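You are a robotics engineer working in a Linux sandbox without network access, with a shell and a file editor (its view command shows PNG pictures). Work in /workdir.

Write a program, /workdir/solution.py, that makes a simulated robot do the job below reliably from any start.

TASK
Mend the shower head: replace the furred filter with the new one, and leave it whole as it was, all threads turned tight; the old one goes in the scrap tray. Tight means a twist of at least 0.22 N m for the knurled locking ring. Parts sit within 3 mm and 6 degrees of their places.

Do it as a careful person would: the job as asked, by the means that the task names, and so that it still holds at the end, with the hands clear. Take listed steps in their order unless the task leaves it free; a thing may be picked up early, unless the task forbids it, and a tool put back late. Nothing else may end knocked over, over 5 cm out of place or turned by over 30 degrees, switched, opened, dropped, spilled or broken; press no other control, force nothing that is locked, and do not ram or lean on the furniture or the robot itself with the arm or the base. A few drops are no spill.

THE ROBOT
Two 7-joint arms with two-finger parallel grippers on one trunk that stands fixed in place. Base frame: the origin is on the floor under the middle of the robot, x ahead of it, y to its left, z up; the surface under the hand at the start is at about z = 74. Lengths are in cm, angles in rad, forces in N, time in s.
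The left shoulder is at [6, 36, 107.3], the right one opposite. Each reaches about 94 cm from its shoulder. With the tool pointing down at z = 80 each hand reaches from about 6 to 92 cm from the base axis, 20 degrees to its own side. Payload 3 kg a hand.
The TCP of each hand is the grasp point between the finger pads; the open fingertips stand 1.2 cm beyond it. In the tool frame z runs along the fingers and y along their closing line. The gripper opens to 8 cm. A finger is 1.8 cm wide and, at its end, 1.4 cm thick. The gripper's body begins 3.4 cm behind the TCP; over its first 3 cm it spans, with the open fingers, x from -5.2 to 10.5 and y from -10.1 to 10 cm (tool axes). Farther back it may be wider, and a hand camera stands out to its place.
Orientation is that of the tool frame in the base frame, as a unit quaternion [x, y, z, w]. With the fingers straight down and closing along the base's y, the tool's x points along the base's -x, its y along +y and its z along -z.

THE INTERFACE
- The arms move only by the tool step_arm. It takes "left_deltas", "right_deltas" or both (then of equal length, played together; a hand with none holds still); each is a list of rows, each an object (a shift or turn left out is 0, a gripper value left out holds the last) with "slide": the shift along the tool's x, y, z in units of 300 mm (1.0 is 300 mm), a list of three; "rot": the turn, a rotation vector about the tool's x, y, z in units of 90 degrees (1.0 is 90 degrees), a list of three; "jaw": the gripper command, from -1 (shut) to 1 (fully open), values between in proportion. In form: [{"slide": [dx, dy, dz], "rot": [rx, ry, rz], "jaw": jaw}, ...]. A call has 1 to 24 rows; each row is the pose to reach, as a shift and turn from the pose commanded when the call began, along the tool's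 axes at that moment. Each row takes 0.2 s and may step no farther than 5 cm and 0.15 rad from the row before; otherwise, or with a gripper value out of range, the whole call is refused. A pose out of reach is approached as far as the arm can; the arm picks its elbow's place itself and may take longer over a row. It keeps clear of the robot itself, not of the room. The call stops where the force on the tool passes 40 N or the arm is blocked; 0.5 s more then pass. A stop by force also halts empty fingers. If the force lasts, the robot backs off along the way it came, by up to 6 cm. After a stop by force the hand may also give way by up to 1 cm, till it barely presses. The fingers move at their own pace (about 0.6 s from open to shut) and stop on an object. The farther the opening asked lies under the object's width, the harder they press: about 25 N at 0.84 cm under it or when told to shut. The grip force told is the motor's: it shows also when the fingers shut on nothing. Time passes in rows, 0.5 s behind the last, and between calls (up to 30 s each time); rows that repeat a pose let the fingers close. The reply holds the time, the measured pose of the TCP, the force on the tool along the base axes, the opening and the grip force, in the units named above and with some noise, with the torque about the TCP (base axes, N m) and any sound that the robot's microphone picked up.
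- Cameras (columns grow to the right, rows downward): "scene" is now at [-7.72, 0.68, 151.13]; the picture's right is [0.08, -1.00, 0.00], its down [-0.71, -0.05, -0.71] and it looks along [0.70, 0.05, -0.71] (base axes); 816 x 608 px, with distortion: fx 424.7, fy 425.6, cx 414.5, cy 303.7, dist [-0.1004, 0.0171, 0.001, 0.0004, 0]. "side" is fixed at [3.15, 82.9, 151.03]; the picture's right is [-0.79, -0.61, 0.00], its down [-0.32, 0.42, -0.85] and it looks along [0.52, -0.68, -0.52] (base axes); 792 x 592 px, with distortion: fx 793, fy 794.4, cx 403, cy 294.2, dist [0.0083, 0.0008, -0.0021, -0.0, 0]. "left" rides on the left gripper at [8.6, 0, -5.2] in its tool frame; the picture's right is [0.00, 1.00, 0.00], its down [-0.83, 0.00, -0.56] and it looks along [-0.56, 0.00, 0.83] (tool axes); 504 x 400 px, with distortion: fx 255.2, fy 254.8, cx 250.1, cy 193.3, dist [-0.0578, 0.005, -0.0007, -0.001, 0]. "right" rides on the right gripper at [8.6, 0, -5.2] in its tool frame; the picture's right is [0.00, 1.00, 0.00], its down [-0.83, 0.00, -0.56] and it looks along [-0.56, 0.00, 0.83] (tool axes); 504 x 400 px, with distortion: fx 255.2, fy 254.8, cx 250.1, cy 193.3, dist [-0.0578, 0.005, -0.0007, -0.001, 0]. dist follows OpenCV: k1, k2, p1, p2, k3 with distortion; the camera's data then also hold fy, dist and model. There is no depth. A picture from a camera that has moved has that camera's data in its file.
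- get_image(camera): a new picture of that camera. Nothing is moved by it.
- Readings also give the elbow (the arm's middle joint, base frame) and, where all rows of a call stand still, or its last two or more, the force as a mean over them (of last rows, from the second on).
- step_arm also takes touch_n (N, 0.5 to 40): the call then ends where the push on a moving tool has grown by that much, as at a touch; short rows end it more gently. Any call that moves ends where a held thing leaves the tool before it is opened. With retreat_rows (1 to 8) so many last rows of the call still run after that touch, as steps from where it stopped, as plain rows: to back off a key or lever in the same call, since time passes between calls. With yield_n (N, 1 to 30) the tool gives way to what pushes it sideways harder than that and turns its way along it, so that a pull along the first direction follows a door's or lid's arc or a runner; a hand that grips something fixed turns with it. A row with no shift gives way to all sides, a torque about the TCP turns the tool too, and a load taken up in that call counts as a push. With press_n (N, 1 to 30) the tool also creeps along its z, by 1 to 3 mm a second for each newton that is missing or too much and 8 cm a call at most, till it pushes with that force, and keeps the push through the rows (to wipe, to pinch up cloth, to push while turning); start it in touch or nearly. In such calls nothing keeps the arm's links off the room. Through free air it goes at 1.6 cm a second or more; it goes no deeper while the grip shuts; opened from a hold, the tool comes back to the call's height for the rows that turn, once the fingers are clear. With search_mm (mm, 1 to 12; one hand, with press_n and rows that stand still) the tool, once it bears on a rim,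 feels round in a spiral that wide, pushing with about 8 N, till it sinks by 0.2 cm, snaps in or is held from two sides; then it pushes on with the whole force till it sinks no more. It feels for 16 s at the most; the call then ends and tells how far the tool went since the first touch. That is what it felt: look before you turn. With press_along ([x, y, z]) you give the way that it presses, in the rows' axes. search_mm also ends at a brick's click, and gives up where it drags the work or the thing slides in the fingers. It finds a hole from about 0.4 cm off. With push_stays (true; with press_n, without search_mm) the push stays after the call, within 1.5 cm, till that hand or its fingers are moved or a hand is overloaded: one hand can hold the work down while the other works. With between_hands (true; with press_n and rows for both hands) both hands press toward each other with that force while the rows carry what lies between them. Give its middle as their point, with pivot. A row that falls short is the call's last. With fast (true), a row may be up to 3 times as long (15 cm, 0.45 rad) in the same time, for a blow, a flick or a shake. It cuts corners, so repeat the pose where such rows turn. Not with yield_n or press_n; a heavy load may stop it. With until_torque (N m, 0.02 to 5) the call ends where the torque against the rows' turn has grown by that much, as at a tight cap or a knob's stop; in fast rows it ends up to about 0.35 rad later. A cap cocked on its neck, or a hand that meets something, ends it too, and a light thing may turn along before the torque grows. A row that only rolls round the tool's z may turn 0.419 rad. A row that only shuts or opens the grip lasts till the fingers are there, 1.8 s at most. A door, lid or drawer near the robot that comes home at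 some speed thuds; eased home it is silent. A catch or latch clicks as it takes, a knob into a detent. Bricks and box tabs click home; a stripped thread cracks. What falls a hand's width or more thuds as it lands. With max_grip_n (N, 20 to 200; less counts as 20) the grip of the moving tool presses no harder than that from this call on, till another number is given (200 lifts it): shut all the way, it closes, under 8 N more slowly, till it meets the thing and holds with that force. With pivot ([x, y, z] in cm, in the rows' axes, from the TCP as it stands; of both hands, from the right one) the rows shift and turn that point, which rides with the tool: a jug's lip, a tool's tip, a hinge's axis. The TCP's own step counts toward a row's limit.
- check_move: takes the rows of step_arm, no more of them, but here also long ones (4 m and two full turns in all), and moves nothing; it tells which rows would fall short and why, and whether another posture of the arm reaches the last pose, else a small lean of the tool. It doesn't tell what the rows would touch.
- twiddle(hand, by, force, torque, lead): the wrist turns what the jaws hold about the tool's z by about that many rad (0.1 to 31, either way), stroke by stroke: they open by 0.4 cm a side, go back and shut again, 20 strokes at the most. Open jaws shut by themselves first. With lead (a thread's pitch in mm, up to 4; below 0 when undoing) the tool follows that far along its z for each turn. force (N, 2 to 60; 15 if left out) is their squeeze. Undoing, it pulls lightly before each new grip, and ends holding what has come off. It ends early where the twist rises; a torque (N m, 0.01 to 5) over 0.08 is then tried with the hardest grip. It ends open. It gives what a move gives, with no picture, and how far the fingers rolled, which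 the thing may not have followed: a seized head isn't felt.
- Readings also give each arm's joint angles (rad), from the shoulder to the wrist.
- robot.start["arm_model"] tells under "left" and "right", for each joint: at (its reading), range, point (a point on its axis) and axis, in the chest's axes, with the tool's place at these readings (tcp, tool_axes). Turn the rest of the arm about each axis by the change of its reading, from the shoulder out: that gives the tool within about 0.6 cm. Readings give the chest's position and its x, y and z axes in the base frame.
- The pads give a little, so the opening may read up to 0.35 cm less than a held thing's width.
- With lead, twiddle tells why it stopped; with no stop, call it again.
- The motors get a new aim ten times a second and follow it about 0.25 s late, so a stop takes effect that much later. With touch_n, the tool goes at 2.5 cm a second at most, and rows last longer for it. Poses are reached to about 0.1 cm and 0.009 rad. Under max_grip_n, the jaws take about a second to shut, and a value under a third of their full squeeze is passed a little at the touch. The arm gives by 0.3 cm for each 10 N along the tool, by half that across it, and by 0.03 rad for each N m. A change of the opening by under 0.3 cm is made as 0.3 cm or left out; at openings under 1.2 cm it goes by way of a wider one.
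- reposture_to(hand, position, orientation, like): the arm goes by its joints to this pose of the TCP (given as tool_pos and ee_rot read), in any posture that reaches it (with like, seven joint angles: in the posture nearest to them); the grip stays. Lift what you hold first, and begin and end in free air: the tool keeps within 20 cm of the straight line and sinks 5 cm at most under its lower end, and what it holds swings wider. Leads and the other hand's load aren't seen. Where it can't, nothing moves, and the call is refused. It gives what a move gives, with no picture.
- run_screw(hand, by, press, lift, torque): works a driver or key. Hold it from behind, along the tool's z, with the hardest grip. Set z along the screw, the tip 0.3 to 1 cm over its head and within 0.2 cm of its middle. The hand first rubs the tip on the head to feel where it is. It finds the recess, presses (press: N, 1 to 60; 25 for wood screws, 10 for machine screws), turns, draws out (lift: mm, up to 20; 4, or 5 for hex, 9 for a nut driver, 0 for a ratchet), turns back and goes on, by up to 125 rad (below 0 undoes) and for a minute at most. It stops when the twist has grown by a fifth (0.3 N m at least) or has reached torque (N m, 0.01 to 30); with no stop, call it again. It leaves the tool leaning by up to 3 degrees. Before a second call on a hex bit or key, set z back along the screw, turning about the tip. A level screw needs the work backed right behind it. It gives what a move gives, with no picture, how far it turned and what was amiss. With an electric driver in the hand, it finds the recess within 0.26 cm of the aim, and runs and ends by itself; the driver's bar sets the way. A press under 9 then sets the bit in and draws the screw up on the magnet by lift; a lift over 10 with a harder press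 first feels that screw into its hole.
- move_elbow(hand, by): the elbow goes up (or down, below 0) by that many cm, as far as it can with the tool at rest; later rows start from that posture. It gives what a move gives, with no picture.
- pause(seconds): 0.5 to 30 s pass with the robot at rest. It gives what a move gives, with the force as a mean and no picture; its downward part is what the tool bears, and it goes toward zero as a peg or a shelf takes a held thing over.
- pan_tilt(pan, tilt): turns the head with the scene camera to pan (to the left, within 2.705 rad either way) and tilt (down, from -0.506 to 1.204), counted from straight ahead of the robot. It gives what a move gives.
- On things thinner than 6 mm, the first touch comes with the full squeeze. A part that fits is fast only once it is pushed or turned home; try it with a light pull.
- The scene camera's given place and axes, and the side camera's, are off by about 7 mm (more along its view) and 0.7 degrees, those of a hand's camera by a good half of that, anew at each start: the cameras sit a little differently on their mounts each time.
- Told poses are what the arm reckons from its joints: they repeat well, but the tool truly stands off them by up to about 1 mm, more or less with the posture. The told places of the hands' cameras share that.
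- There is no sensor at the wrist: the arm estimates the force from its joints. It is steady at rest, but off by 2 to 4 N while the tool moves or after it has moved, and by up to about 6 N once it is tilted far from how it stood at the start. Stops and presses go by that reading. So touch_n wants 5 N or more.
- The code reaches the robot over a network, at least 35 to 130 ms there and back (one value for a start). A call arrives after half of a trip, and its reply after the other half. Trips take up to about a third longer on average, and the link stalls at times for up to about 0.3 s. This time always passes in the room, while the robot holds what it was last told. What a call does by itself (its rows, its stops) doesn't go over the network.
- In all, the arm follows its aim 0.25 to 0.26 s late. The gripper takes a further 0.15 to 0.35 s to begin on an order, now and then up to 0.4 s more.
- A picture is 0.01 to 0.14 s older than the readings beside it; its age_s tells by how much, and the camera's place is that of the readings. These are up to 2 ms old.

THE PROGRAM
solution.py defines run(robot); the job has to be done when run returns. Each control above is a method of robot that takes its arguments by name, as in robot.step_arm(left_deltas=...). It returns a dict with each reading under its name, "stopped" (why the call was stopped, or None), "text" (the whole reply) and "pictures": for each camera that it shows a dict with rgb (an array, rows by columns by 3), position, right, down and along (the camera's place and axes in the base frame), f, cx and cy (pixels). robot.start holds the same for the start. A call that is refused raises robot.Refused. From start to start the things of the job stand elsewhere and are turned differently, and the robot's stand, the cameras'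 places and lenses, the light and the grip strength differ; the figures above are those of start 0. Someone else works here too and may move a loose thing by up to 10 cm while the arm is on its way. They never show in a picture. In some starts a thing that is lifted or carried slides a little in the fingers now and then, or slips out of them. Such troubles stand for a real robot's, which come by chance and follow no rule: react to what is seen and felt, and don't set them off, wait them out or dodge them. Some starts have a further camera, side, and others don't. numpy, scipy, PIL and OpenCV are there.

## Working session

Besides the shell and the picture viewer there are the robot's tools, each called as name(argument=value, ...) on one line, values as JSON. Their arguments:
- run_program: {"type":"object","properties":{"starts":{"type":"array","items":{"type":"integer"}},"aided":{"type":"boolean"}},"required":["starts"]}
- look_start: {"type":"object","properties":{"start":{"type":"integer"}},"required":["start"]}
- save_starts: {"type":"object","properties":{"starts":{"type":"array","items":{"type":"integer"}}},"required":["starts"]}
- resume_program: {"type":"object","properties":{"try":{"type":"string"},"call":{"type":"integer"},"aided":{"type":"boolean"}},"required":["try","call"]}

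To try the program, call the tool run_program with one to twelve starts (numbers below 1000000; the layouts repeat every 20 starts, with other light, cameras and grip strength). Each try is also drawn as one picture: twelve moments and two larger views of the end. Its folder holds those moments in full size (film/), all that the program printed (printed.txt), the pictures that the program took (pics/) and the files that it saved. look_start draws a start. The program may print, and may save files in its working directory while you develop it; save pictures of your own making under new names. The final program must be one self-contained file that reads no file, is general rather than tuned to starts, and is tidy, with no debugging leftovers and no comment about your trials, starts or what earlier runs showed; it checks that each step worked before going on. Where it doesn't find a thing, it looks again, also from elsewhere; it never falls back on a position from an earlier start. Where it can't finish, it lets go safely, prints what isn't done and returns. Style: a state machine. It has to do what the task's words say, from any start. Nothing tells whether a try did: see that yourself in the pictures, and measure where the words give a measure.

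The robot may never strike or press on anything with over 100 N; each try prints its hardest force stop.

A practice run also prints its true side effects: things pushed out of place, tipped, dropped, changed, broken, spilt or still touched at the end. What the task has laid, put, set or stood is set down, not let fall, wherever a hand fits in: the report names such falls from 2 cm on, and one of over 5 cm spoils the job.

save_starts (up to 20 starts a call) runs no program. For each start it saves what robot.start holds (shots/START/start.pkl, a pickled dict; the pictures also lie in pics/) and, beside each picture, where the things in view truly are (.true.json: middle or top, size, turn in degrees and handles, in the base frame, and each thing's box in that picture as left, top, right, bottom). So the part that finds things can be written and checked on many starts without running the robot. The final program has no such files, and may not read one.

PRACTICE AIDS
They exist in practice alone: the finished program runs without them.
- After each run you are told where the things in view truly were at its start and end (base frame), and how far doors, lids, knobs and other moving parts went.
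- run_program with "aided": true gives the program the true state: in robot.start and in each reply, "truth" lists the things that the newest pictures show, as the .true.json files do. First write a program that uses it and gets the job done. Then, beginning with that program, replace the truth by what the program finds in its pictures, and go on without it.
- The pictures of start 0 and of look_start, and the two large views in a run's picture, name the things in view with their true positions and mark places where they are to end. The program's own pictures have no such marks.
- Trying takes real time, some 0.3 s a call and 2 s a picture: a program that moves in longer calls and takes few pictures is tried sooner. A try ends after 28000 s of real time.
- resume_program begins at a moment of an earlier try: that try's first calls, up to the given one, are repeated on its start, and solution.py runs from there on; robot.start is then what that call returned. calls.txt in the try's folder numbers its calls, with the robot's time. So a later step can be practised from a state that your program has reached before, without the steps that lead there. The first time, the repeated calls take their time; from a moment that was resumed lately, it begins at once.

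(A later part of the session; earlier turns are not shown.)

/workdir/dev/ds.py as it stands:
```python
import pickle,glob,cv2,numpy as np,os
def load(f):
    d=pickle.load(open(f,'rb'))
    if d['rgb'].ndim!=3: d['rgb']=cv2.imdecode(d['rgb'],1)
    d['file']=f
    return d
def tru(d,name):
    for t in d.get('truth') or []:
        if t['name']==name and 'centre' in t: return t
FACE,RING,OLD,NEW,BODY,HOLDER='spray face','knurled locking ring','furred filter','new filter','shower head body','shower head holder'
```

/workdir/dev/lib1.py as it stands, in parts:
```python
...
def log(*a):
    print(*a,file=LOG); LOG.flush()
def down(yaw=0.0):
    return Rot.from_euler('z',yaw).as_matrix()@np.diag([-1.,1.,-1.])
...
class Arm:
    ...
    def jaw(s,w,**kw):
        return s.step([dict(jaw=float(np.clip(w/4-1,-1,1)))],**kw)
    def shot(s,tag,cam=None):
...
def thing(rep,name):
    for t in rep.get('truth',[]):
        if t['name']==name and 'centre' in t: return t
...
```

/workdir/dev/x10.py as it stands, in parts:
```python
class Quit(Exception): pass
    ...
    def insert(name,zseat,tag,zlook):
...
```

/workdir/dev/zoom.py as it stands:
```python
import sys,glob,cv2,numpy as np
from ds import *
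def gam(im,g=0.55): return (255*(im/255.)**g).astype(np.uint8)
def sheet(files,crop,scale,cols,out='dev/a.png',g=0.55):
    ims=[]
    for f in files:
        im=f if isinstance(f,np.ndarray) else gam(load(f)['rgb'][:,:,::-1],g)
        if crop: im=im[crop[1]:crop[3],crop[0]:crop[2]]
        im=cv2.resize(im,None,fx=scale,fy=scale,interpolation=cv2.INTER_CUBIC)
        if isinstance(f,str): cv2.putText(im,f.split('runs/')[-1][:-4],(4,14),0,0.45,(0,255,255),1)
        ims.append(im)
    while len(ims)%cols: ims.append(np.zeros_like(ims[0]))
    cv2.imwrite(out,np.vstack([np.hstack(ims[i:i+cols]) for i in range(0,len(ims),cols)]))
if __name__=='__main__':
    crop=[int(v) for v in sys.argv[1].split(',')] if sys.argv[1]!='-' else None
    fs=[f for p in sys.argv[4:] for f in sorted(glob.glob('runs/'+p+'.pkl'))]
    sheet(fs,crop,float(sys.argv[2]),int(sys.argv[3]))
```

View /workdir/dev/a.png

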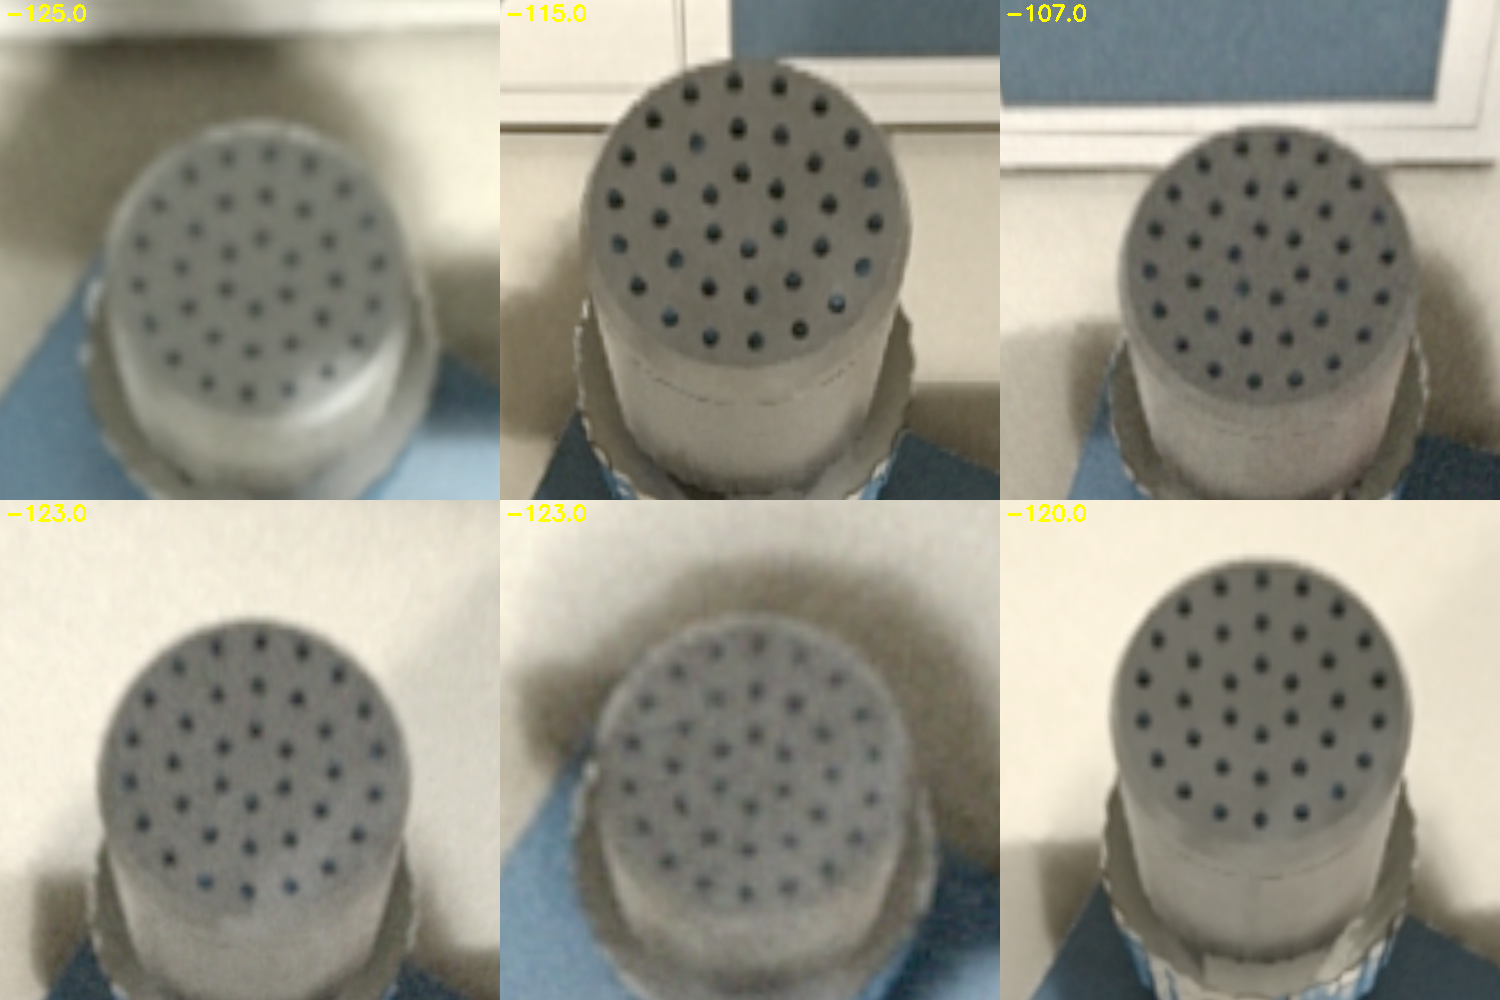

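```bash
cd /workdir; cat > dev/v1.py <<'E'
import cv2
import numpy as np
from scipy.ndimage import map_coordinates
from scipy.optimize import least_squares
from scipy.spatial.transform import Rotation

UP = np.array([0.0, 0.0, 1.0])
def rot(vector):
    return Rotation.from_rotvec(vector).as_matrix()

class View:
    def __init__(self, picture, mount=np.zeros(6)):
        self.rgb = picture['rgb']
        self.told_axes = np.array([picture['right'], picture['down'], picture['along']], float)
        self.told_place = np.array(picture['position'], float)
        self.focal = np.array([picture['f'], picture.get('fy', picture['f'])], float)
        self.middle = np.array([picture['cx'], picture['cy']], float)
        self.dist = np.array(picture.get('dist', np.zeros(5)), float)
        self.light = np.log(self.rgb.astype(np.float32) + 14.0)
        self.grey = self.light.mean(2)
        self.remount(mount)

    def remount(self, mount):
        self.axes = rot(mount[:3]) @ self.told_axes
        self.place = self.told_place + mount[3:] @ self.told_axes

    def project(self, points):
        p = (points - self.place) @ self.axes.T
        depth = np.maximum(p[..., 2], 0.5)
        x, y = np.clip(p[..., 0] / depth, -1.6, 1.6), np.clip(p[..., 1] / depth, -1.6, 1.6)
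        k1, k2, p1, p2, k3 = self.dist
        r2 = x * x + y * y
        gain = 1 + r2 * (k1 + r2 * (k2 + r2 * k3))
        u = x * gain + 2 * p1 * x * y + p2 * (r2 + 2 * x * x)
        v = y * gain + p1 * (r2 + 2 * y * y) + 2 * p2 * x * y
        return np.stack([u, v], -1) * self.focal + self.middle

    def plan(self, image, centre, reach, step):
        """image as seen on the level plane through centre; rows run along x, columns along y"""
        ticks = np.arange(-round(reach / step), round(reach / step) + 1) * step
        grid = np.stack(np.meshgrid(ticks, ticks, [0.0], indexing='ij'), -1)[:, :, 0] + centre
        uv = self.project(grid).astype(np.float32)
        return cv2.remap(image, uv[..., 0], uv[..., 1], cv2.INTER_LINEAR, borderMode=cv2.BORDER_REPLICATE), grid

def blur(image, sigma):
    return cv2.GaussianBlur(image, (0, 0), sigma)

RAD=[0.5,1.1,1.7]
def nozzles(turn, radii=RAD):
    return np.array([[r * np.cos(a), r * np.sin(a), 0.0] for r, n in zip(radii, (6, 12, 18))
                     for a in turn + np.arange(n) * 2 * np.pi / n])

def find_nozzles(view, guess, reach, scales=(0.9, 0.94, 0.97, 1.0, 1.03, 1.06, 1.1)):
    step = 0.04
    plan, grid = view.plan(view.grey, np.asarray(guess, float), reach + 2.2, step)
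    spots = blur(plan, 0.2 / step) - blur(plan, 0.07 / step)
    spots = np.tanh(spots / 0.12)
    half = int(2.0 / step)
    ticks = np.arange(-half, half + 1) * step
    best = (-1.0,)
    for scale in scales:
        for turn in np.radians(np.arange(0, 60, 4)):
            p = nozzles(turn) * scale
            gx, gy = (np.exp(-(ticks[:, None] - p[:, i]) ** 2 / (2 * 0.09 ** 2)) for i in (0, 1))
            dots = (gx @ gy.T).astype(np.float32)
            dots = dots - blur(dots, 0.18 / step)
            _, top, _, at = cv2.minMaxLoc(cv2.matchTemplate(spots, dots, cv2.TM_CCORR_NORMED))
            if top > best[0]:
                best = (top, at, turn, scale)
    score, at, turn, scale = best
    centre = grid[at[1] + half, at[0] + half]
    wanted = nozzles(turn) * scale + centre
    fine, _ = spots, None
    raw = blur(plan, 0.2 / step) - blur(plan, 0.07 / step)
    ij = (wanted[:, :2] - grid[0, 0, :2]) / step
    win = np.stack(np.meshgrid(np.arange(-4, 5), np.arange(-4, 5), indexing='ij'), -1).reshape(-1, 2)
    for _ in range(8):
        w = np.maximum(map_coordinates(raw, (ij[:, None] + win).transpose(2, 0, 1), order=1, mode='nearest'), 0) ** 2 * np.exp(-(win ** 2).sum(1) / 18)
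        ij = ij + (w @ win) / (w.sum(1, keepdims=True) + 1e-9)
    strength = map_coordinates(raw, ij.T, order=1, mode='nearest')
    found = np.c_[ij * step + grid[0, 0, :2], np.full(len(ij), centre[2])]
    good = (strength > 0.4 * np.median(strength)) & (np.linalg.norm(found - wanted, axis=1) < 0.2)
    return dict(score=score, centre=centre, turn=turn, scale=scale, pixels=view.project(found), good=good)
E
cat > dev/t2.py <<'E'
import sys,time; sys.path.insert(0,'dev')
from ds import *; from v1 import *
np.set_printoptions(precision=3,suppress=True,linewidth=200)
for st in (0,8,18):
    ds=[load(f'runs/009_start{st}/cal{i}.pkl') for i in range(12)]
    t=tru(ds[0],FACE); c=np.array(t['centre'])+[0,0,1.7]
    vs=[View(d) for d in ds]; t0=time.time()
    fs=[find_nozzles(v,c,1.5) for v in vs]
    print(st,c,t['yaw'],[(round(f['score'],2),int(f['good'].sum())) for f in fs],time.time()-t0)
    def order(f,turn):
        k=int(round((f['turn']-turn)/(np.pi/3))); return turn+k*np.pi/3
    turn0=fs[0]['turn']
    def res(x,idx,free=True):
        out=[]
        for i in idx:
            v,f=vs[i],fs[i]; v.remount(x[:6])
            P=nozzles(order(f,turn0)+x[9],x[12:15])@rot([x[10],x[11],0]).T+x[6:9]
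            out.append((v.project(P)-f['pixels'])[f['good']].ravel())
        return out
    x0=np.r_[np.zeros(6),c,0,0,0,RAD]
    for idx,zp in ((range(12),10),(range(12),0.001)):
        s=least_squares(lambda x:np.r_[np.concatenate(res(x,idx)),(x[8]-85.4)/zp],x0,loss='soft_l1',f_scale=0.5)
        print(' mount',np.degrees(s.x[:3]),s.x[3:6],'c',s.x[6:9]-c,'tilt',np.degrees(s.x[10:12]),'rad',s.x[12:15],'turn',np.degrees(turn0+s.x[9])%60,t['yaw']%60)
        print('   ',[ (r.reshape(-1,2).mean(0).round(1).tolist(),round(r.reshape(-1,2).std(0).mean(),2)) for r in res(s.x,range(12))])
for d in ds: print(d['pos'],Rotation.from_matrix(d['R']@np.diag([-1,1,-1.])).as_rotvec())
E
python3 dev/t2.py
```

```text
0 [71.9  5.7 85.4] -125.0 [(0.7, 36), (0.58, 36), (0.6, 36), (0.64, 36), (0.56, 36), (0.57, 36), (0.62, 36), (0.58, 36), (0.65, 36), (0.65, 36), (0.67, 36), (0.54, 36)] 3.0068178176879883
 mount [-0.137 -0.356  0.018] [-0.049  0.337  0.117] c [ 0.017 -0.024 -0.013] tilt [-0.111 -0.059] rad [0.498 1.096 1.716] turn 55.13554818869266 55.0
    [([0.3, 0.0], np.float64(0.15)), ([0.2, -0.4], np.float64(0.17)), ([0.1, -0.1], np.float64(0.28)), ([-0.1, -0.1], np.float64(0.17)), ([-0.5, 0.1], np.float64(0.29)), ([-0.0, 0.0], np.float64(0.27)), ([0.1, -0.1], np.float64(0.18)), ([-0.6, 0.3], np.float64(0.2)), ([-0.4, 0.3], np.float64(0.31)), ([0.2, 0.5], np.float64(0.3)), ([0.4, -0.4], np.float64(0.27)), ([0.3, -0.2], np.float64(0.31))]
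 mount [-0.163 -0.254 -0.134] [-0.023  0.351  0.119] c [ 0.017 -0.024 -0.   ] tilt [-0.106 -0.059] rad [0.498 1.095 1.714] turn 54.95351744612469 55.0
    [([0.3, 0.0], np.float64(0.15)), ([0.2, -0.4], np.float64(0.17)), ([0.1, -0.0], np.float64(0.28)), ([-0.2, -0.1], np.float64(0.17)), ([-0.4, 0.0], np.float64(0.29)), ([0.0, 0.0], np.float64(0.27)), ([0.1, -0.1], np.float64(0.18)), ([-0.6, 0.3], np.float64(0.2)), ([-0.4, 0.3], np.float64(0.31)), ([0.2, 0.5], np.float64(0.3)), ([0.5, -0.4], np.float64(0.27)), ([0.2, -0.2], np.float64(0.31))]
8 [ 56.8 -13.3  85.4] -120.0 [(0.71, 36), (0.61, 36), (0.63, 36), (0.66, 36), (0.64, 36), (0.61, 36), (0.62, 36), (0.61, 36), (0.66, 35), (0.67, 36), (0.65, 36), (0.63, 36)] 2.9054574966430664
 mount [-0.373 -0.14   0.199] [ 0.1   -0.456 -0.508] c [ 0.127 -0.022 -0.035] tilt [0.041 0.049] rad [0.501 1.099 1.718] turn 0.10604059534804965 0.0
    [([0.1, 0.2], np.float64(0.13)), ([-0.3, 0.2], np.float64(0.15)), ([0.2, -0.2], np.float64(0.2)), ([-0.2, -0.2], np.float64(0.16)), ([-0.0, 0.1], np.float64(0.16)), ([-0.0, 0.0], np.float64(0.21)), ([-0.2, -0.0], np.float64(0.19)), ([0.1, 0.3], np.float64(0.17)), ([0.5, -0.8], np.float64(0.18)), ([-0.3, 0.1], np.float64(0.23)), ([0.3, 0.2], np.float64(0.19)), ([-0.1, -0.3], np.float64(0.2))]
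 mount [-0.321 -0.187  0.269] [ 0.086 -0.452 -0.558] c [ 0.127 -0.022 -0.   ] tilt [0.034 0.039] rad [0.502 1.101 1.721] turn 0.18928176082042864 0.0
    [([0.1, 0.2], np.float64(0.13)), ([-0.3, 0.3], np.float64(0.16)), ([0.1, -0.2], np.float64(0.2)), ([-0.2, -0.1], np.float64(0.16)), ([-0.0, 0.1], np.float64(0.16)), ([-0.0, 0.0], np.float64(0.21)), ([-0.2, -0.0], np.float64(0.19)), ([0.2, 0.3], np.float64(0.17)), ([0.5, -0.6], np.float64(0.17)), ([-0.3, -0.1], np.float64(0.24)), ([0.5, 0.2], np.float64(0.2)), ([-0.2, -0.3], np.float64(0.21))]
18 [77.8  1.8 85.4] -121.0 [(0.62, 36), (0.6, 36), (0.56, 36), (0.62, 36), (0.59, 36), (0.57, 36), (0.6, 36), (0.6, 36), (0.6, 36), (0.65, 36), (0.65, 36), (0.53, 36)] 2.8699538707733154
 mount [ 0.281 -1.824  3.255] [-0.632  0.08  -1.364] c [0.132 0.021 0.018] tilt [ 0.036 -0.134] rad [0.514 1.132 1.767] turn 1.9219448435801698 59.0
    [([-0.1, 0.7], np.float64(0.19)), ([-0.2, 0.5], np.float64(0.16)), ([0.2, -0.2], np.float64(0.3)), ([-0.1, 0.1], np.float64(0.17)), ([-0.1, -0.4], np.float64(0.17)), ([0.1, -1.7], np.float64(0.26)), ([0.1, 0.5], np.float64(0.2)), ([-1.1, 2.5], np.float64(0.17)), ([0.8, -0.4], np.float64(0.18)), ([0.2, 0.1], np.float64(0.12)), ([0.1, -0.4], np.float64(0.14)), ([-0.2, -0.4], np.float64(0.28))]
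 mount [ 0.307 -1.739  3.136] [-0.608  0.06  -1.361] c [0.132 0.02  0.   ] tilt [ 0.055 -0.14 ] rad [0.514 1.133 1.769] turn 1.776968998050084 59.0
    [([-0.1, 0.7], np.float64(0.19)), ([-0.2, 0.5], np.float64(0.16)), ([0.2, -0.2], np.float64(0.3)), ([-0.1, 0.1], np.float64(0.17)), ([-0.1, -0.4], np.float64(0.17)), ([0.1, -1.7], np.float64(0.27)), ([0.1, 0.5], np.float64(0.2)), ([-1.1, 2.5], np.float64(0.17)), ([0.8, -0.5], np.float64(0.18)), ([0.1, 0.1], np.float64(0.12)), ([0.1, -0.4], np.float64(0.14)), ([-0.1, -0.4], np.float64(0.28))]
[77.85  1.86 97.  ] [ 0.     0.    -0.002]
[77.8   1.87 89.99] [0.    0.    0.006]
[77.81  1.76 90.07] [-0.002  0.     1.198]
[77.84  1.81 94.99] [-0.002 -0.004  1.195]
[77.71  1.75 94.95] [-0.004  0.006 -1.198]
[77.88  1.92 90.08] [ 0.004 -0.002 -1.194]
[77.76  1.72 89.9 ] [ 0.005  0.002 -2.204]
[77.84  1.82 90.03] [-0.004  0.004  0.006]
[76.03  1.79 91.17] [-0.006 -0.299 -0.002]
[77.95  1.83 91.12] [ 0.004  0.048 -0.002]
[77.79  1.78 91.11] [0.018 0.046 0.   ]
[77.83  3.57 91.15] [-0.295 -0.004 -0.006]
```

```bash
cd /workdir; sed -i 's/RAD=\[0.5,1.1,1.7\]/RAD=[0.5,1.1,1.72]/' dev/v1.py; cat > dev/t3.py <<'E'
import sys,time; sys.path.insert(0,'dev')
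from ds import *; from v1 import *
np.set_printoptions(precision=2,suppress=True,linewidth=220)
def calib(vs,fs,c):
    turn0=fs[0]['turn']
    def order(f): return turn0+int(round((f['turn']-turn0)/(np.pi/3)))*np.pi/3
    def res(x):
        out=[]
        for v,f in zip(vs,fs):
            v.remount(x[:6]); P=nozzles(order(f)+x[9])@rot([x[10],x[11],0]).T+x[6:9]
            out.append((v.project(P)-f['pixels'])[f['good']].ravel())
        return out
    x0=np.r_[np.zeros(6),c,0,0,0]
    s=least_squares(lambda x:np.r_[np.concatenate(res(x))/2,(x[8]-c[2])/0.03,x[:3]/0.007,x[3:6]/0.5,x[10:]/0.02],x0,x_scale=np.r_[[.01]*3,[.3]*6,[.01]*3])
    return s.x,res(s.x)
def pose(v,f,c,zs=10):
    def res(x): return np.r_[(v.project(nozzles(f['turn']+x[3])@rot([x[4],x[5],0]).T+x[:3])-f['pixels'])[f['good']].ravel()/0.3,(x[2]-c[2])/zs,x[4:]/0.1]
    return least_squares(res,np.r_[f['centre'],0,0,0]).x
if __name__=='__main__':
  M={}
  for run in sorted(glob.glob('runs/01[012]_*')+glob.glob('runs/023_*')):
    ds=[load(f) for f in sorted(glob.glob(run+'/00[2-6]*.pkl'))]
    t=tru(ds[0],FACE); c=np.array(t['centre'])+[0,0,1.7]; c[2]=85.4
    vs=[View(d) for d in ds]; fs=[find_nozzles(v,c,1.5) for v in vs]
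    x,r=calib(vs,fs,c); M[run]=x[:6]
    out=[]
    for tag in ('ring_pre','stroke4','face4.5','face_up','face_left','face24.5','face2_grip','facein_left'):
        g=glob.glob(f'{run}/*_{tag}.pkl')
        if not g: continue
        d=load(g[0]); t=tru(d,FACE); c2=np.array(t['centre'])+[0,0,1.7]; v=View(d,x[:6]); f=find_nozzles(v,c2,0.8,(1,)); p=pose(v,f,c2)
        out.append(f"{f['score']:.2f}{((p[:3]-c2)*10).round(1)}")
    print(run[5:],min(f['score'] for f in fs).__round__(2),np.degrees(x[:3]),x[3:6],(x[6:9]-c)*10,'res',max(np.abs(q.reshape(-1,2).mean(0)).max() for q in r).round(1),'\n      ',' '.join(out))
  pickle.dump(M,open('dev/mounts.pkl','wb'))
E
python3 dev/t3.py
```

```text
010_start2 0.57 [0.03 0.   0.08] [ 0.32  0.26 -0.33] [-0.83 -0.68 -0.01] res 0.4 
       0.24[-1.5 -1.7 -0.3] 0.47[-0.9 -0.5  0.2] 0.57[ 0.1 -0.6 -0.8] 0.58[ 0.2 -0.6 -0.6] 0.72[ 0.4 -0.6 -1.1] 0.69[ 0.7 -0.8 -1.5] 0.61[ 0.5 -0.3 -0.4] 0.59[-0.9 -0.   0. ]
010_start3 0.59 [-0.06  0.03 -0.03] [-0.39 -0.04 -0.72] [ 0.86 -0.72 -0.02] res 0.2 
       0.26[ 0.6 -1.  -0.3] 0.50[ 0.5 -0.4 -0. ] 0.61[ 2.  -0.1 -0.8] 0.64[ 1.2 -0.1 -0.5] 0.70[ 2.1 -0.8 -1.2] 0.70[ 1.7 -0.8 -0.9] 0.61[ 1.5 -0.3 -0.3] 0.61[ 1.5 -0.5 -0.5]
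011_start4 0.63 [ 0.45 -0.15 -0.11] [ 0.06 -0.37  0.67] [0.4  1.59 0.03] res 0.4 
       0.10[ 7.8 11.   0.2] 0.19[-1.8  4.4  0.4] 0.64[ 1.1  1.3 -0.1] 0.57[0.3 1.1 1.1] 0.75[ 0.9  1.  -0.1]
011_start5 0.56 [-0.33 -0.08  0.  ] [0.45 0.02 0.12] [ 0.17 -0.87  0.  ] res 0.3 
       0.19[ 9.4 -0.2 -0.1] 0.29[0.6 0.4 0.2] 0.57[ 0.6 -0.8  0.6] 0.62[ 1.2 -0.7 -0.4] 0.65[ 0.6 -0.2 -0.3] 0.64[ 0.8 -0.1 -0.3] 0.62[ 0.8 -0.3 -0.3] 0.58[-0.  -0.   0.2]
011_start6 0.58 [-0.27 -0.01 -0.01] [-0.07  0.21  0.39] [-0.85 -1.16  0.01] res 0.4 
       0.17[ 2.1 -1.7  0.2] 0.32[-0.6 -1.6  0.5] 0.61[-0.7 -1.4  0.4] 0.59[-0.3 -1.8  0.2] 0.72[ 0.1 -1.2 -0.6]
011_start7 0.56 [ 0.05 -0.34 -0.24] [-0.06  0.   -0.01] [0.48 1.02 0.  ] res 0.3 
       0.27[0.7 2.5 0.1] 0.49[ 0.3  0.9 -0.3] 0.58[ 0.9  0.6 -0.4] 0.60[ 1.1  0.4 -0.5] 0.67[ 1.   1.2 -0.8] 0.66[ 1.3  0.9 -1.1] 0.60[ 0.8  0.5 -0.3] 0.60[ 1.3  0.9 -0.6]
012_start10 0.55 [ 0.43 -0.18 -0.14] [0.02 0.46 0.02] [-1.   -0.2  -0.01] res 0.7 
       0.26[-1.4  0.1 -1.5] 0.43[-0.7 -1.2 -0.6] 0.55[-0.4 -0.5 -0.7] 0.54[ 0.5 -0.7 -1.6] 0.68[ 1.3 -0.4 -2.1] 0.65[ 0.2  0.  -2.2] 0.55[ 0.8 -1.1 -1.3] 0.54[-1.  -0.4 -0.4]
012_start11 0.59 [0.17 0.15 0.08] [-0.21 -0.07 -0.35] [ 0.76 -1.07 -0.01] res 0.3 
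       0.27[ 0.8 -1.   0. ] 0.48[ 0.4  0.1 -0.1] 0.60[ 1.5 -0.5 -0.2] 0.62[ 0.7 -0.4 -0.8] 0.68[ 0.7 -0.6 -0.5] 0.68[ 0.9 -0.3 -1. ] 0.60[ 0.7 -0.5 -0.2] 0.60[ 0.3 -0.5 -0.2]
012_start12 0.59 [0.15 0.24 0.16] [-0.07  0.2  -0.04] [-0.49 -0.58 -0.01] res 0.2 
       0.31[-0.8 -0.8 -0.2] 0.50[-0.8 -0.2 -0.2] 0.60[-0.3 -0.4 -0.9] 0.58[-0.3 -0.2 -0.6] 0.72[ 0.4 -0.5 -1.1] 0.69[ 0.3 -0.4 -1. ] 0.62[ 0.4  0.1 -0.4] 0.61[-0.1 -0.6 -0.8]
012_start13 0.59 [-0.27 -0.19 -0.12] [0.01 0.11 0.47] [ 0.21 -0.15  0.01] res 0.1 
       0.16[-10.   -9.4   0. ] 0.33[-1.3 -1.5  0.4] 0.59[-0.2 -1.  -0.1] 0.63[ 0.9 -0.8  0.2] 0.67[ 0.7 -0.2 -0.7] 0.67[ 0.6 -0.5 -0.3] 0.61[ 0.5 -1.  -0.1] 0.58[ 0.4 -0.7  0.3]
012_start14 0.6 [ 0.1  -0.07 -0.06] [-0.06 -0.18 -0.01] [-0.73  1.14  0.  ] res 0.3 
       0.17[-7.4 -8.2  0.4] 0.37[0.2 2.1 0.3] 0.63[ 0.2  0.5 -0.5] 0.60[-0.2  0.8  0.3] 0.69[ 0.1  1.5 -0.8] 0.70[-0.   1.5 -0.9] 0.62[-0.4  0.7  0. ] 0.64[-0.5  1.3 -0.6]
012_start26 0.63 [0.28 0.12 0.04] [-0.13  0.17 -0.16] [-0.52 -1.24 -0.01] res 0.5 
       0.34[-0.2 -1.4  0. ] 0.49[0.1 0.1 0.3] 0.65[ 0.9 -0.1 -0.7] 0.60[-0.2 -0.9  0.2] 0.73[ 0.2 -0.2 -0.8] 0.71[ 0.  -0.2 -1. ] 0.64[ 0.1 -0.9 -0. ] 0.65[ 0.8 -0.8 -0.9]
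012_start8 0.61 [-0.27 -0.03  0.01] [ 0.13 -0.47 -0.5 ] [ 1.23 -0.11 -0.01] res 0.5 
       0.23[ 0.3 -1.2 -0.3] 0.41[ 1.3 -0.2  0. ] 0.62[ 1.1  0.  -0.4] 0.64[ 2.2  0.6 -0.3] 0.70[ 1.5  0.3 -0.8] 0.69[ 1.5  0.1 -0.8] 0.65[ 1.7  0.7 -0.4] 0.61[ 1.7  0.1 -0.5]
012_start9 0.58 [ 0.23 -0.36 -0.22] [ 0.17  0.13 -0.08] [ 0.54 -0.11 -0.01] res 0.3 
       0.35[ 0.8 -0.7  0.1] 0.60[0.7 0.6 0.3] 0.62[ 0.3  0.  -0.3] 0.61[ 1.7 -0.7 -0.3] 0.57[ 0.8 -0.5  0.7] 0.62[ 5.2 -0.5 -4.8] 0.64[ 4.4 -0.3 -3.8]
023_start15 0.55 [ 0.16 -0.   -0.  ] [-0.06  0.    0.22] [-0.36  1.02  0.01] res 0.3 
       0.18[3.4 2.  0. ] 0.42[ 1.1  2.1 -0.2] 0.55[ 0.3  1.1 -0.6] 0.60[ 0.9  1.9 -0.3] 0.64[ 1.2  1.1 -1.1] 0.63[ 0.8  1.1 -0.9] 0.63[ 1.6  1.3 -0.6]
023_start16 0.62 [-0.08 -0.16 -0.12] [-0.1  -0.2  -0.48] [-1.69 -1.37 -0.01] res 0.6 
       0.28[-1.3 -0.2  0.4] 0.38[-0.9 -0.1  0. ] 0.60[-1.2 -0.6 -0. ] 0.61[-0.8 -0.4  0.4] 0.68[-1.3 -1.2 -0.4] 0.65[-1.2 -1.  -0.6] 0.63[-1.  -0.9 -0.2] 0.63[-1.6 -1.4 -0.2]
023_start17 0.58 [ 0.46 -0.02 -0.01] [ 0.05 -0.05  0.47] [-1.83  0.53  0.01] res 0.4 
       0.16[ 2.8 -1.7 -0. ] 0.21[0.5 2.8 0.1] 0.64[-0.7  0.9 -0.4] 0.64[-0.4  1.2 -0. ] 0.72[-0.9  0.5 -0.6] 0.73[-0.8  0.7 -0.2] 0.69[-0.3  0.8  0.1] 0.71[-0.6  0.3 -0.5]
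023_start18 0.57 [-0.41  0.06  0.05] [-0.09  0.23 -0.97] [ 1.22  0.18 -0.03] res 0.7 
       0.23[1.7 1.5 0.6] 0.37[ 0.8 -1.1  0.8] 0.69[ 1.1  0.2 -0.1] 0.61[ 1.2 -0.4  0.1] 0.71[ 0.8 -0.5 -0.7] 0.71[ 0.9 -0.7 -0.6] 0.63[ 1.4 -0.3 -0.3] 0.68[ 1.4 -0.4 -1. ]
023_start19 0.54 [-0.04  0.34  0.21] [-0.15  0.35  0.43] [1.26 0.33 0.01] res 1.1 
       0.25[ 1.   0.8 -0.3] 0.48[ 1.4  0.1 -0.3] 0.53[ 1.8  0.  -0.4] 0.56[ 2.5 -0.3 -1.4] 0.66[ 2.1  0.7 -1.5] 0.71[ 4.  -0.5 -2. ] 0.59[ 2.4  0.3 -1. ] 0.55[1.  0.6 0.2]
023_start20 0.57 [0.01 0.12 0.06] [-0.22 -0.04  0.22] [ 0.85 -1.08  0.01] res 0.1 
       0.17[ 3.9 -0.9 -0. ] 0.42[ 1.4 -0.4 -0.1] 0.59[ 1.  -1.7 -0.5] 0.62[ 1.8 -0.6 -0.1] 0.70[ 2.  -0.6 -1. ] 0.70[ 2.  -0.8 -0.8] 0.63[ 1.9 -1.4 -0.5] 0.59[ 1.1 -1.  -0.2]
023_start21 0.58 [ 0.04 -0.06 -0.1 ] [-0.52 -0.85 -0.05] [ 0.04 -1.4   0.02] res 0.1 
       0.08[ 9.5  6.  -0.1] 0.14[ 2.  10.5 -0.1] 0.69[ 1.1 -0.9 -0.8] 0.63[ 1.1 -1.1 -0.5] 0.74[ 1.2 -1.3 -0.9] 0.73[ 1.2 -1.  -1.1] 0.67[ 1.2 -0.9 -0.4] 0.66[ 1.3 -0.7 -0.4]
023_start22 0.57 [-0.09 -0.19 -0.18] [-0.3   0.03 -0.08] [ 0.69 -1.86 -0.01] res 0.2 
       0.22[ 0.8 -0.4  0.4] 0.43[ 0.4 -1.5  0.5] 0.60[ 1.3 -1.8 -0.5] 0.60[ 1.5 -0.9 -0.2] 0.69[ 1.2 -2.2 -1.1] 0.69[ 1.2 -2.2 -1. ] 0.61[ 1.7 -1.8 -0.6] 0.58[ 0.5 -1.7 -0.4]
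023_start23 0.58 [ 0.32 -0.02 -0.01] [0.08 0.36 0.55] [-0.78 -0.67  0.01] res 0.2 
       0.20[-0.7 -0.7  0.6] 0.47[-0.9  0.4  0.3] 0.61[-1.1 -0.5 -0.1] 0.67[ 0.  -0.5  0.5]
023_start24 0.56 [0.11 0.34 0.2 ] [-0.32  0.08 -0.09] [ 0.6 -0.1 -0. ] res 0.2 
       0.29[ 0.8  1.5 -0.3] 0.58[ 0.7  0.8 -0.1] 0.60[ 1.1 -0.3 -0.1] 0.65[ 1.4  0.3 -0.6] 0.71[ 1.4  0.3 -1. ] 0.71[ 1.1  0.4 -1.6] 0.64[ 1.5 -0.  -0.5] 0.62[ 1.2  0.4 -0.4]
023_start25 0.61 [0.29 0.03 0.03] [ 0.05 -0.44  0.22] [-0.46 -1.06  0.02] res 0.2 
       0.13[ 2.4 12.9  0.8] 0.21[-1.6 -0.7  0.5] 0.60[ 0.  -0.9  0.1] 0.64[ 0.5 -1.  -0.5] 0.69[ 0.3 -1.1 -0.7] 0.67[ 0.2 -1.1 -0.5] 0.65[ 0.2 -0.4 -0.1] 0.61[ 0.2 -0.6 -0.5]
023_start27 0.6 [0.3  0.01 0.03] [ 0.58 -0.32  0.89] [0.14 1.53 0.03] res 0.6 
       0.17[ 8.5 -8.7  0.2] 0.20[-9.9 -8.2  0.4]
```

```bash
cd /workdir; grep -n -E "ring_over|face_over" runs/012_start8/log.txt | cut -c1-100; grep -E " (8[0-9]|10[0-9])\.[0-9] s" runs/012_start8/calls.txt | tr '\n' ';'
cat > dev/x12.py <<'E'
def Rx(a): return Rot.from_euler('x',a).as_matrix()
def Ry(a): return Rot.from_euler('y',a).as_matrix()
def run(robot):
    L=Arm(robot,'left'); Q=Arm(robot,'right')
    def go(A,p,R,tag):
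        A.go(p,R); print(tag,(A.pos-p).round(1),round(Rot.from_matrix(A.R@R.T).magnitude(),2),A.last['stopped'],A.last[A.side+'_joint angles'])
    RL=Rx(-np.pi/2)@down(np.pi/2*-1); RQ=Rx(np.pi/2)@down(0)
    print(RL.round(1),RQ.round(1))
    go(L,[50,12,100],down(-np.pi/2),'L0'); go(L,[50,5,100],RL,'L1')
    L.shot('scene1','scene')
    go(Q,[50,-20,100],RQ,'Q1'); Q.shot('far'); L.shot('farL')
    go(Q,[50,-8,100],RQ,'Q2'); Q.shot('mid'); L.shot('midL')
    go(Q,[50,0,100],RQ,'Q3'); Q.shot('near'); L.shot('nearL'); L.shot('scene2','scene')
    Q.go([50,3.8,100],step=0.5,touch_n=6); print(Q.pos,Q.last['stopped']); Q.shot('at'); L.shot('atL')
    Q.jaw(0,max_grip_n=25); print(Q.width); L.jaw(8); go(L,[50,20,100],RL,'L2'); L.shot('gone'); Q.shot('goneQ'); print(thing(Q.shot('goneS','scene'),'knurled locking ring'))
E
cat dev/lib1.py dev/x12.py > solution.py
```

```text
25:013_ring_over left t 87.0 pos [42.79 -3.34 90.55] yaw -0.004 F [ 0.9 -1.  -1.2] M [ 0.12  0.15 -0
42:021_face_over left t 104.1 pos [ 41.81 -16.3   91.01] yaw 0.002 F [ 0.6 -1.1  0. ] M [-0.05  0.08
50 81.9 s step_arm;51 82.0 s get_image;52 83.0 s step_arm;53 83.1 s get_image;54 84.9 s step_arm;55 85.0 s get_image;56 87.0 s step_arm;57 87.1 s get_image;58 88.5 s step_arm;59 88.6 s get_image;72 100.7 s step_arm;73 100.8 s get_image;74 102.6 s step_arm;75 102.7 s get_image;76 104.1 s step_arm;77 104.1 s get_image;78 105.5 s step_arm;79 105.6 s get_image;80 107.8 s step_arm;81 107.9 s get_image;82 109.1 s step_arm;
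```

resume_program(try="012_start8", call=56, aided=true)

```text
start 8: the program ran to its end; ended at 108 s after 22 calls; force stops 0; side effects: shower ring is still touched; picture: runs/024_start8/film.png
truly, at the start (base frame, cm): shower head holder middle [56.8, -13.3, 75.8], turned -120.0 degrees; shower head body middle [56.8, -13.3, 79.2], turned -120.0 degrees; new filter middle [59.8, 13.7, 75.8], turned -77.0 degrees; spray face middle [56.8, -13.3, 83.7], turned -120.0 degrees; knurled locking ring middle [56.8, -13.3, 81.9], turned -120.0 degrees; scrap tray top [60.4, -36.7, 74.4], turned -97.0 degrees; scrap tray middle [60.4, -36.7, 75.2], turned -97.0 degrees; spares tray middle [59.8, 13.7, 74.6], turned -77.0 degrees; guest towel middle [64.4, -63.5, 76.4], its own corners [[52.7, -59.5, 74.7], [54.3, -69.9, 74.7], [75.1, -69.9, 76.5], [76.9, -57.5, 78.9]], 26% lying open; laundry tub middle [64.5, -63.7, 77.2], turned -90.0 degrees
truly, at the end (base frame, cm): shower head holder middle [56.8, -13.3, 75.8], turned -120.0 degrees; shower head body middle [56.8, -13.3, 79.2], turned -118.0 degrees; new filter middle [59.8, 13.7, 75.8], turned -77.0 degrees; spray face middle [56.8, -13.3, 83.7], turned -116.0 degrees; knurled locking ring middle [50.0, 4.4, 100.0], turned -180.0 degrees; scrap tray top [60.4, -36.7, 74.4], turned -97.0 degrees; spares tray middle [59.8, 13.7, 74.6], turned -77.0 degrees; shower head leaflet middle [87.6, -9.2, 87.3], turned -91.0 degrees
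[[-0.  1.  0.]
 [ 0.  0. -1.]
 [-1. -0. -0.]] [[-1.  0.  0.]
 [ 0.  0.  1.]
 [ 0.  1. -0.]]
L0 [-0.1  0.   0. ] 0.01 None [0.565, -0.049, -0.065, 2.323, -0.01, 0.873, -1.056]
L1 [-0.   0.1 -0. ] 0.0 None [0.557, 0.209, -0.311, 2.416, 1.827, 1.496, -2.615]
Q1 [-0.1  0.  -0.1] 0.01 None [0.333, 0.199, -0.459, 2.443, 1.506, 1.705, -1.066]
Q2 [-0.1  0.  -0.1] 0.0 None [0.471, 0.195, -0.295, 2.435, 1.754, 1.531, -1.047]
Q3 [-0.1  0.  -0. ] 0.0 None [0.555, 0.239, -0.19, 2.361, 1.909, 1.421, -1.038]
[49.91  3.81 99.99] None
5.68
L2 [-0.1 -0.1  0. ] 0.0 None [0.342, 0.197, -0.468, 2.447, 1.511, 1.703, -2.628]
{'name': 'knurled locking ring', 'centre': [50.0, 4.4, 100.0], 'size': [5.8, 5.8, 1.7], 'yaw': -180.0, 'tilt': 90, 'foot_top_z': [96.7, 103.4]}
```

```bash
cd /workdir; python3 dev/zoom.py - 1.25 3 '024_start8/00[2-7]*' '024_start8/009*' '024_start8/01[012]*'; cp dev/a.png dev/b1.png; python3 dev/zoom.py 200,100,650,400 2 2 '024_start8/*scene*'
```

```text
(no output)
```

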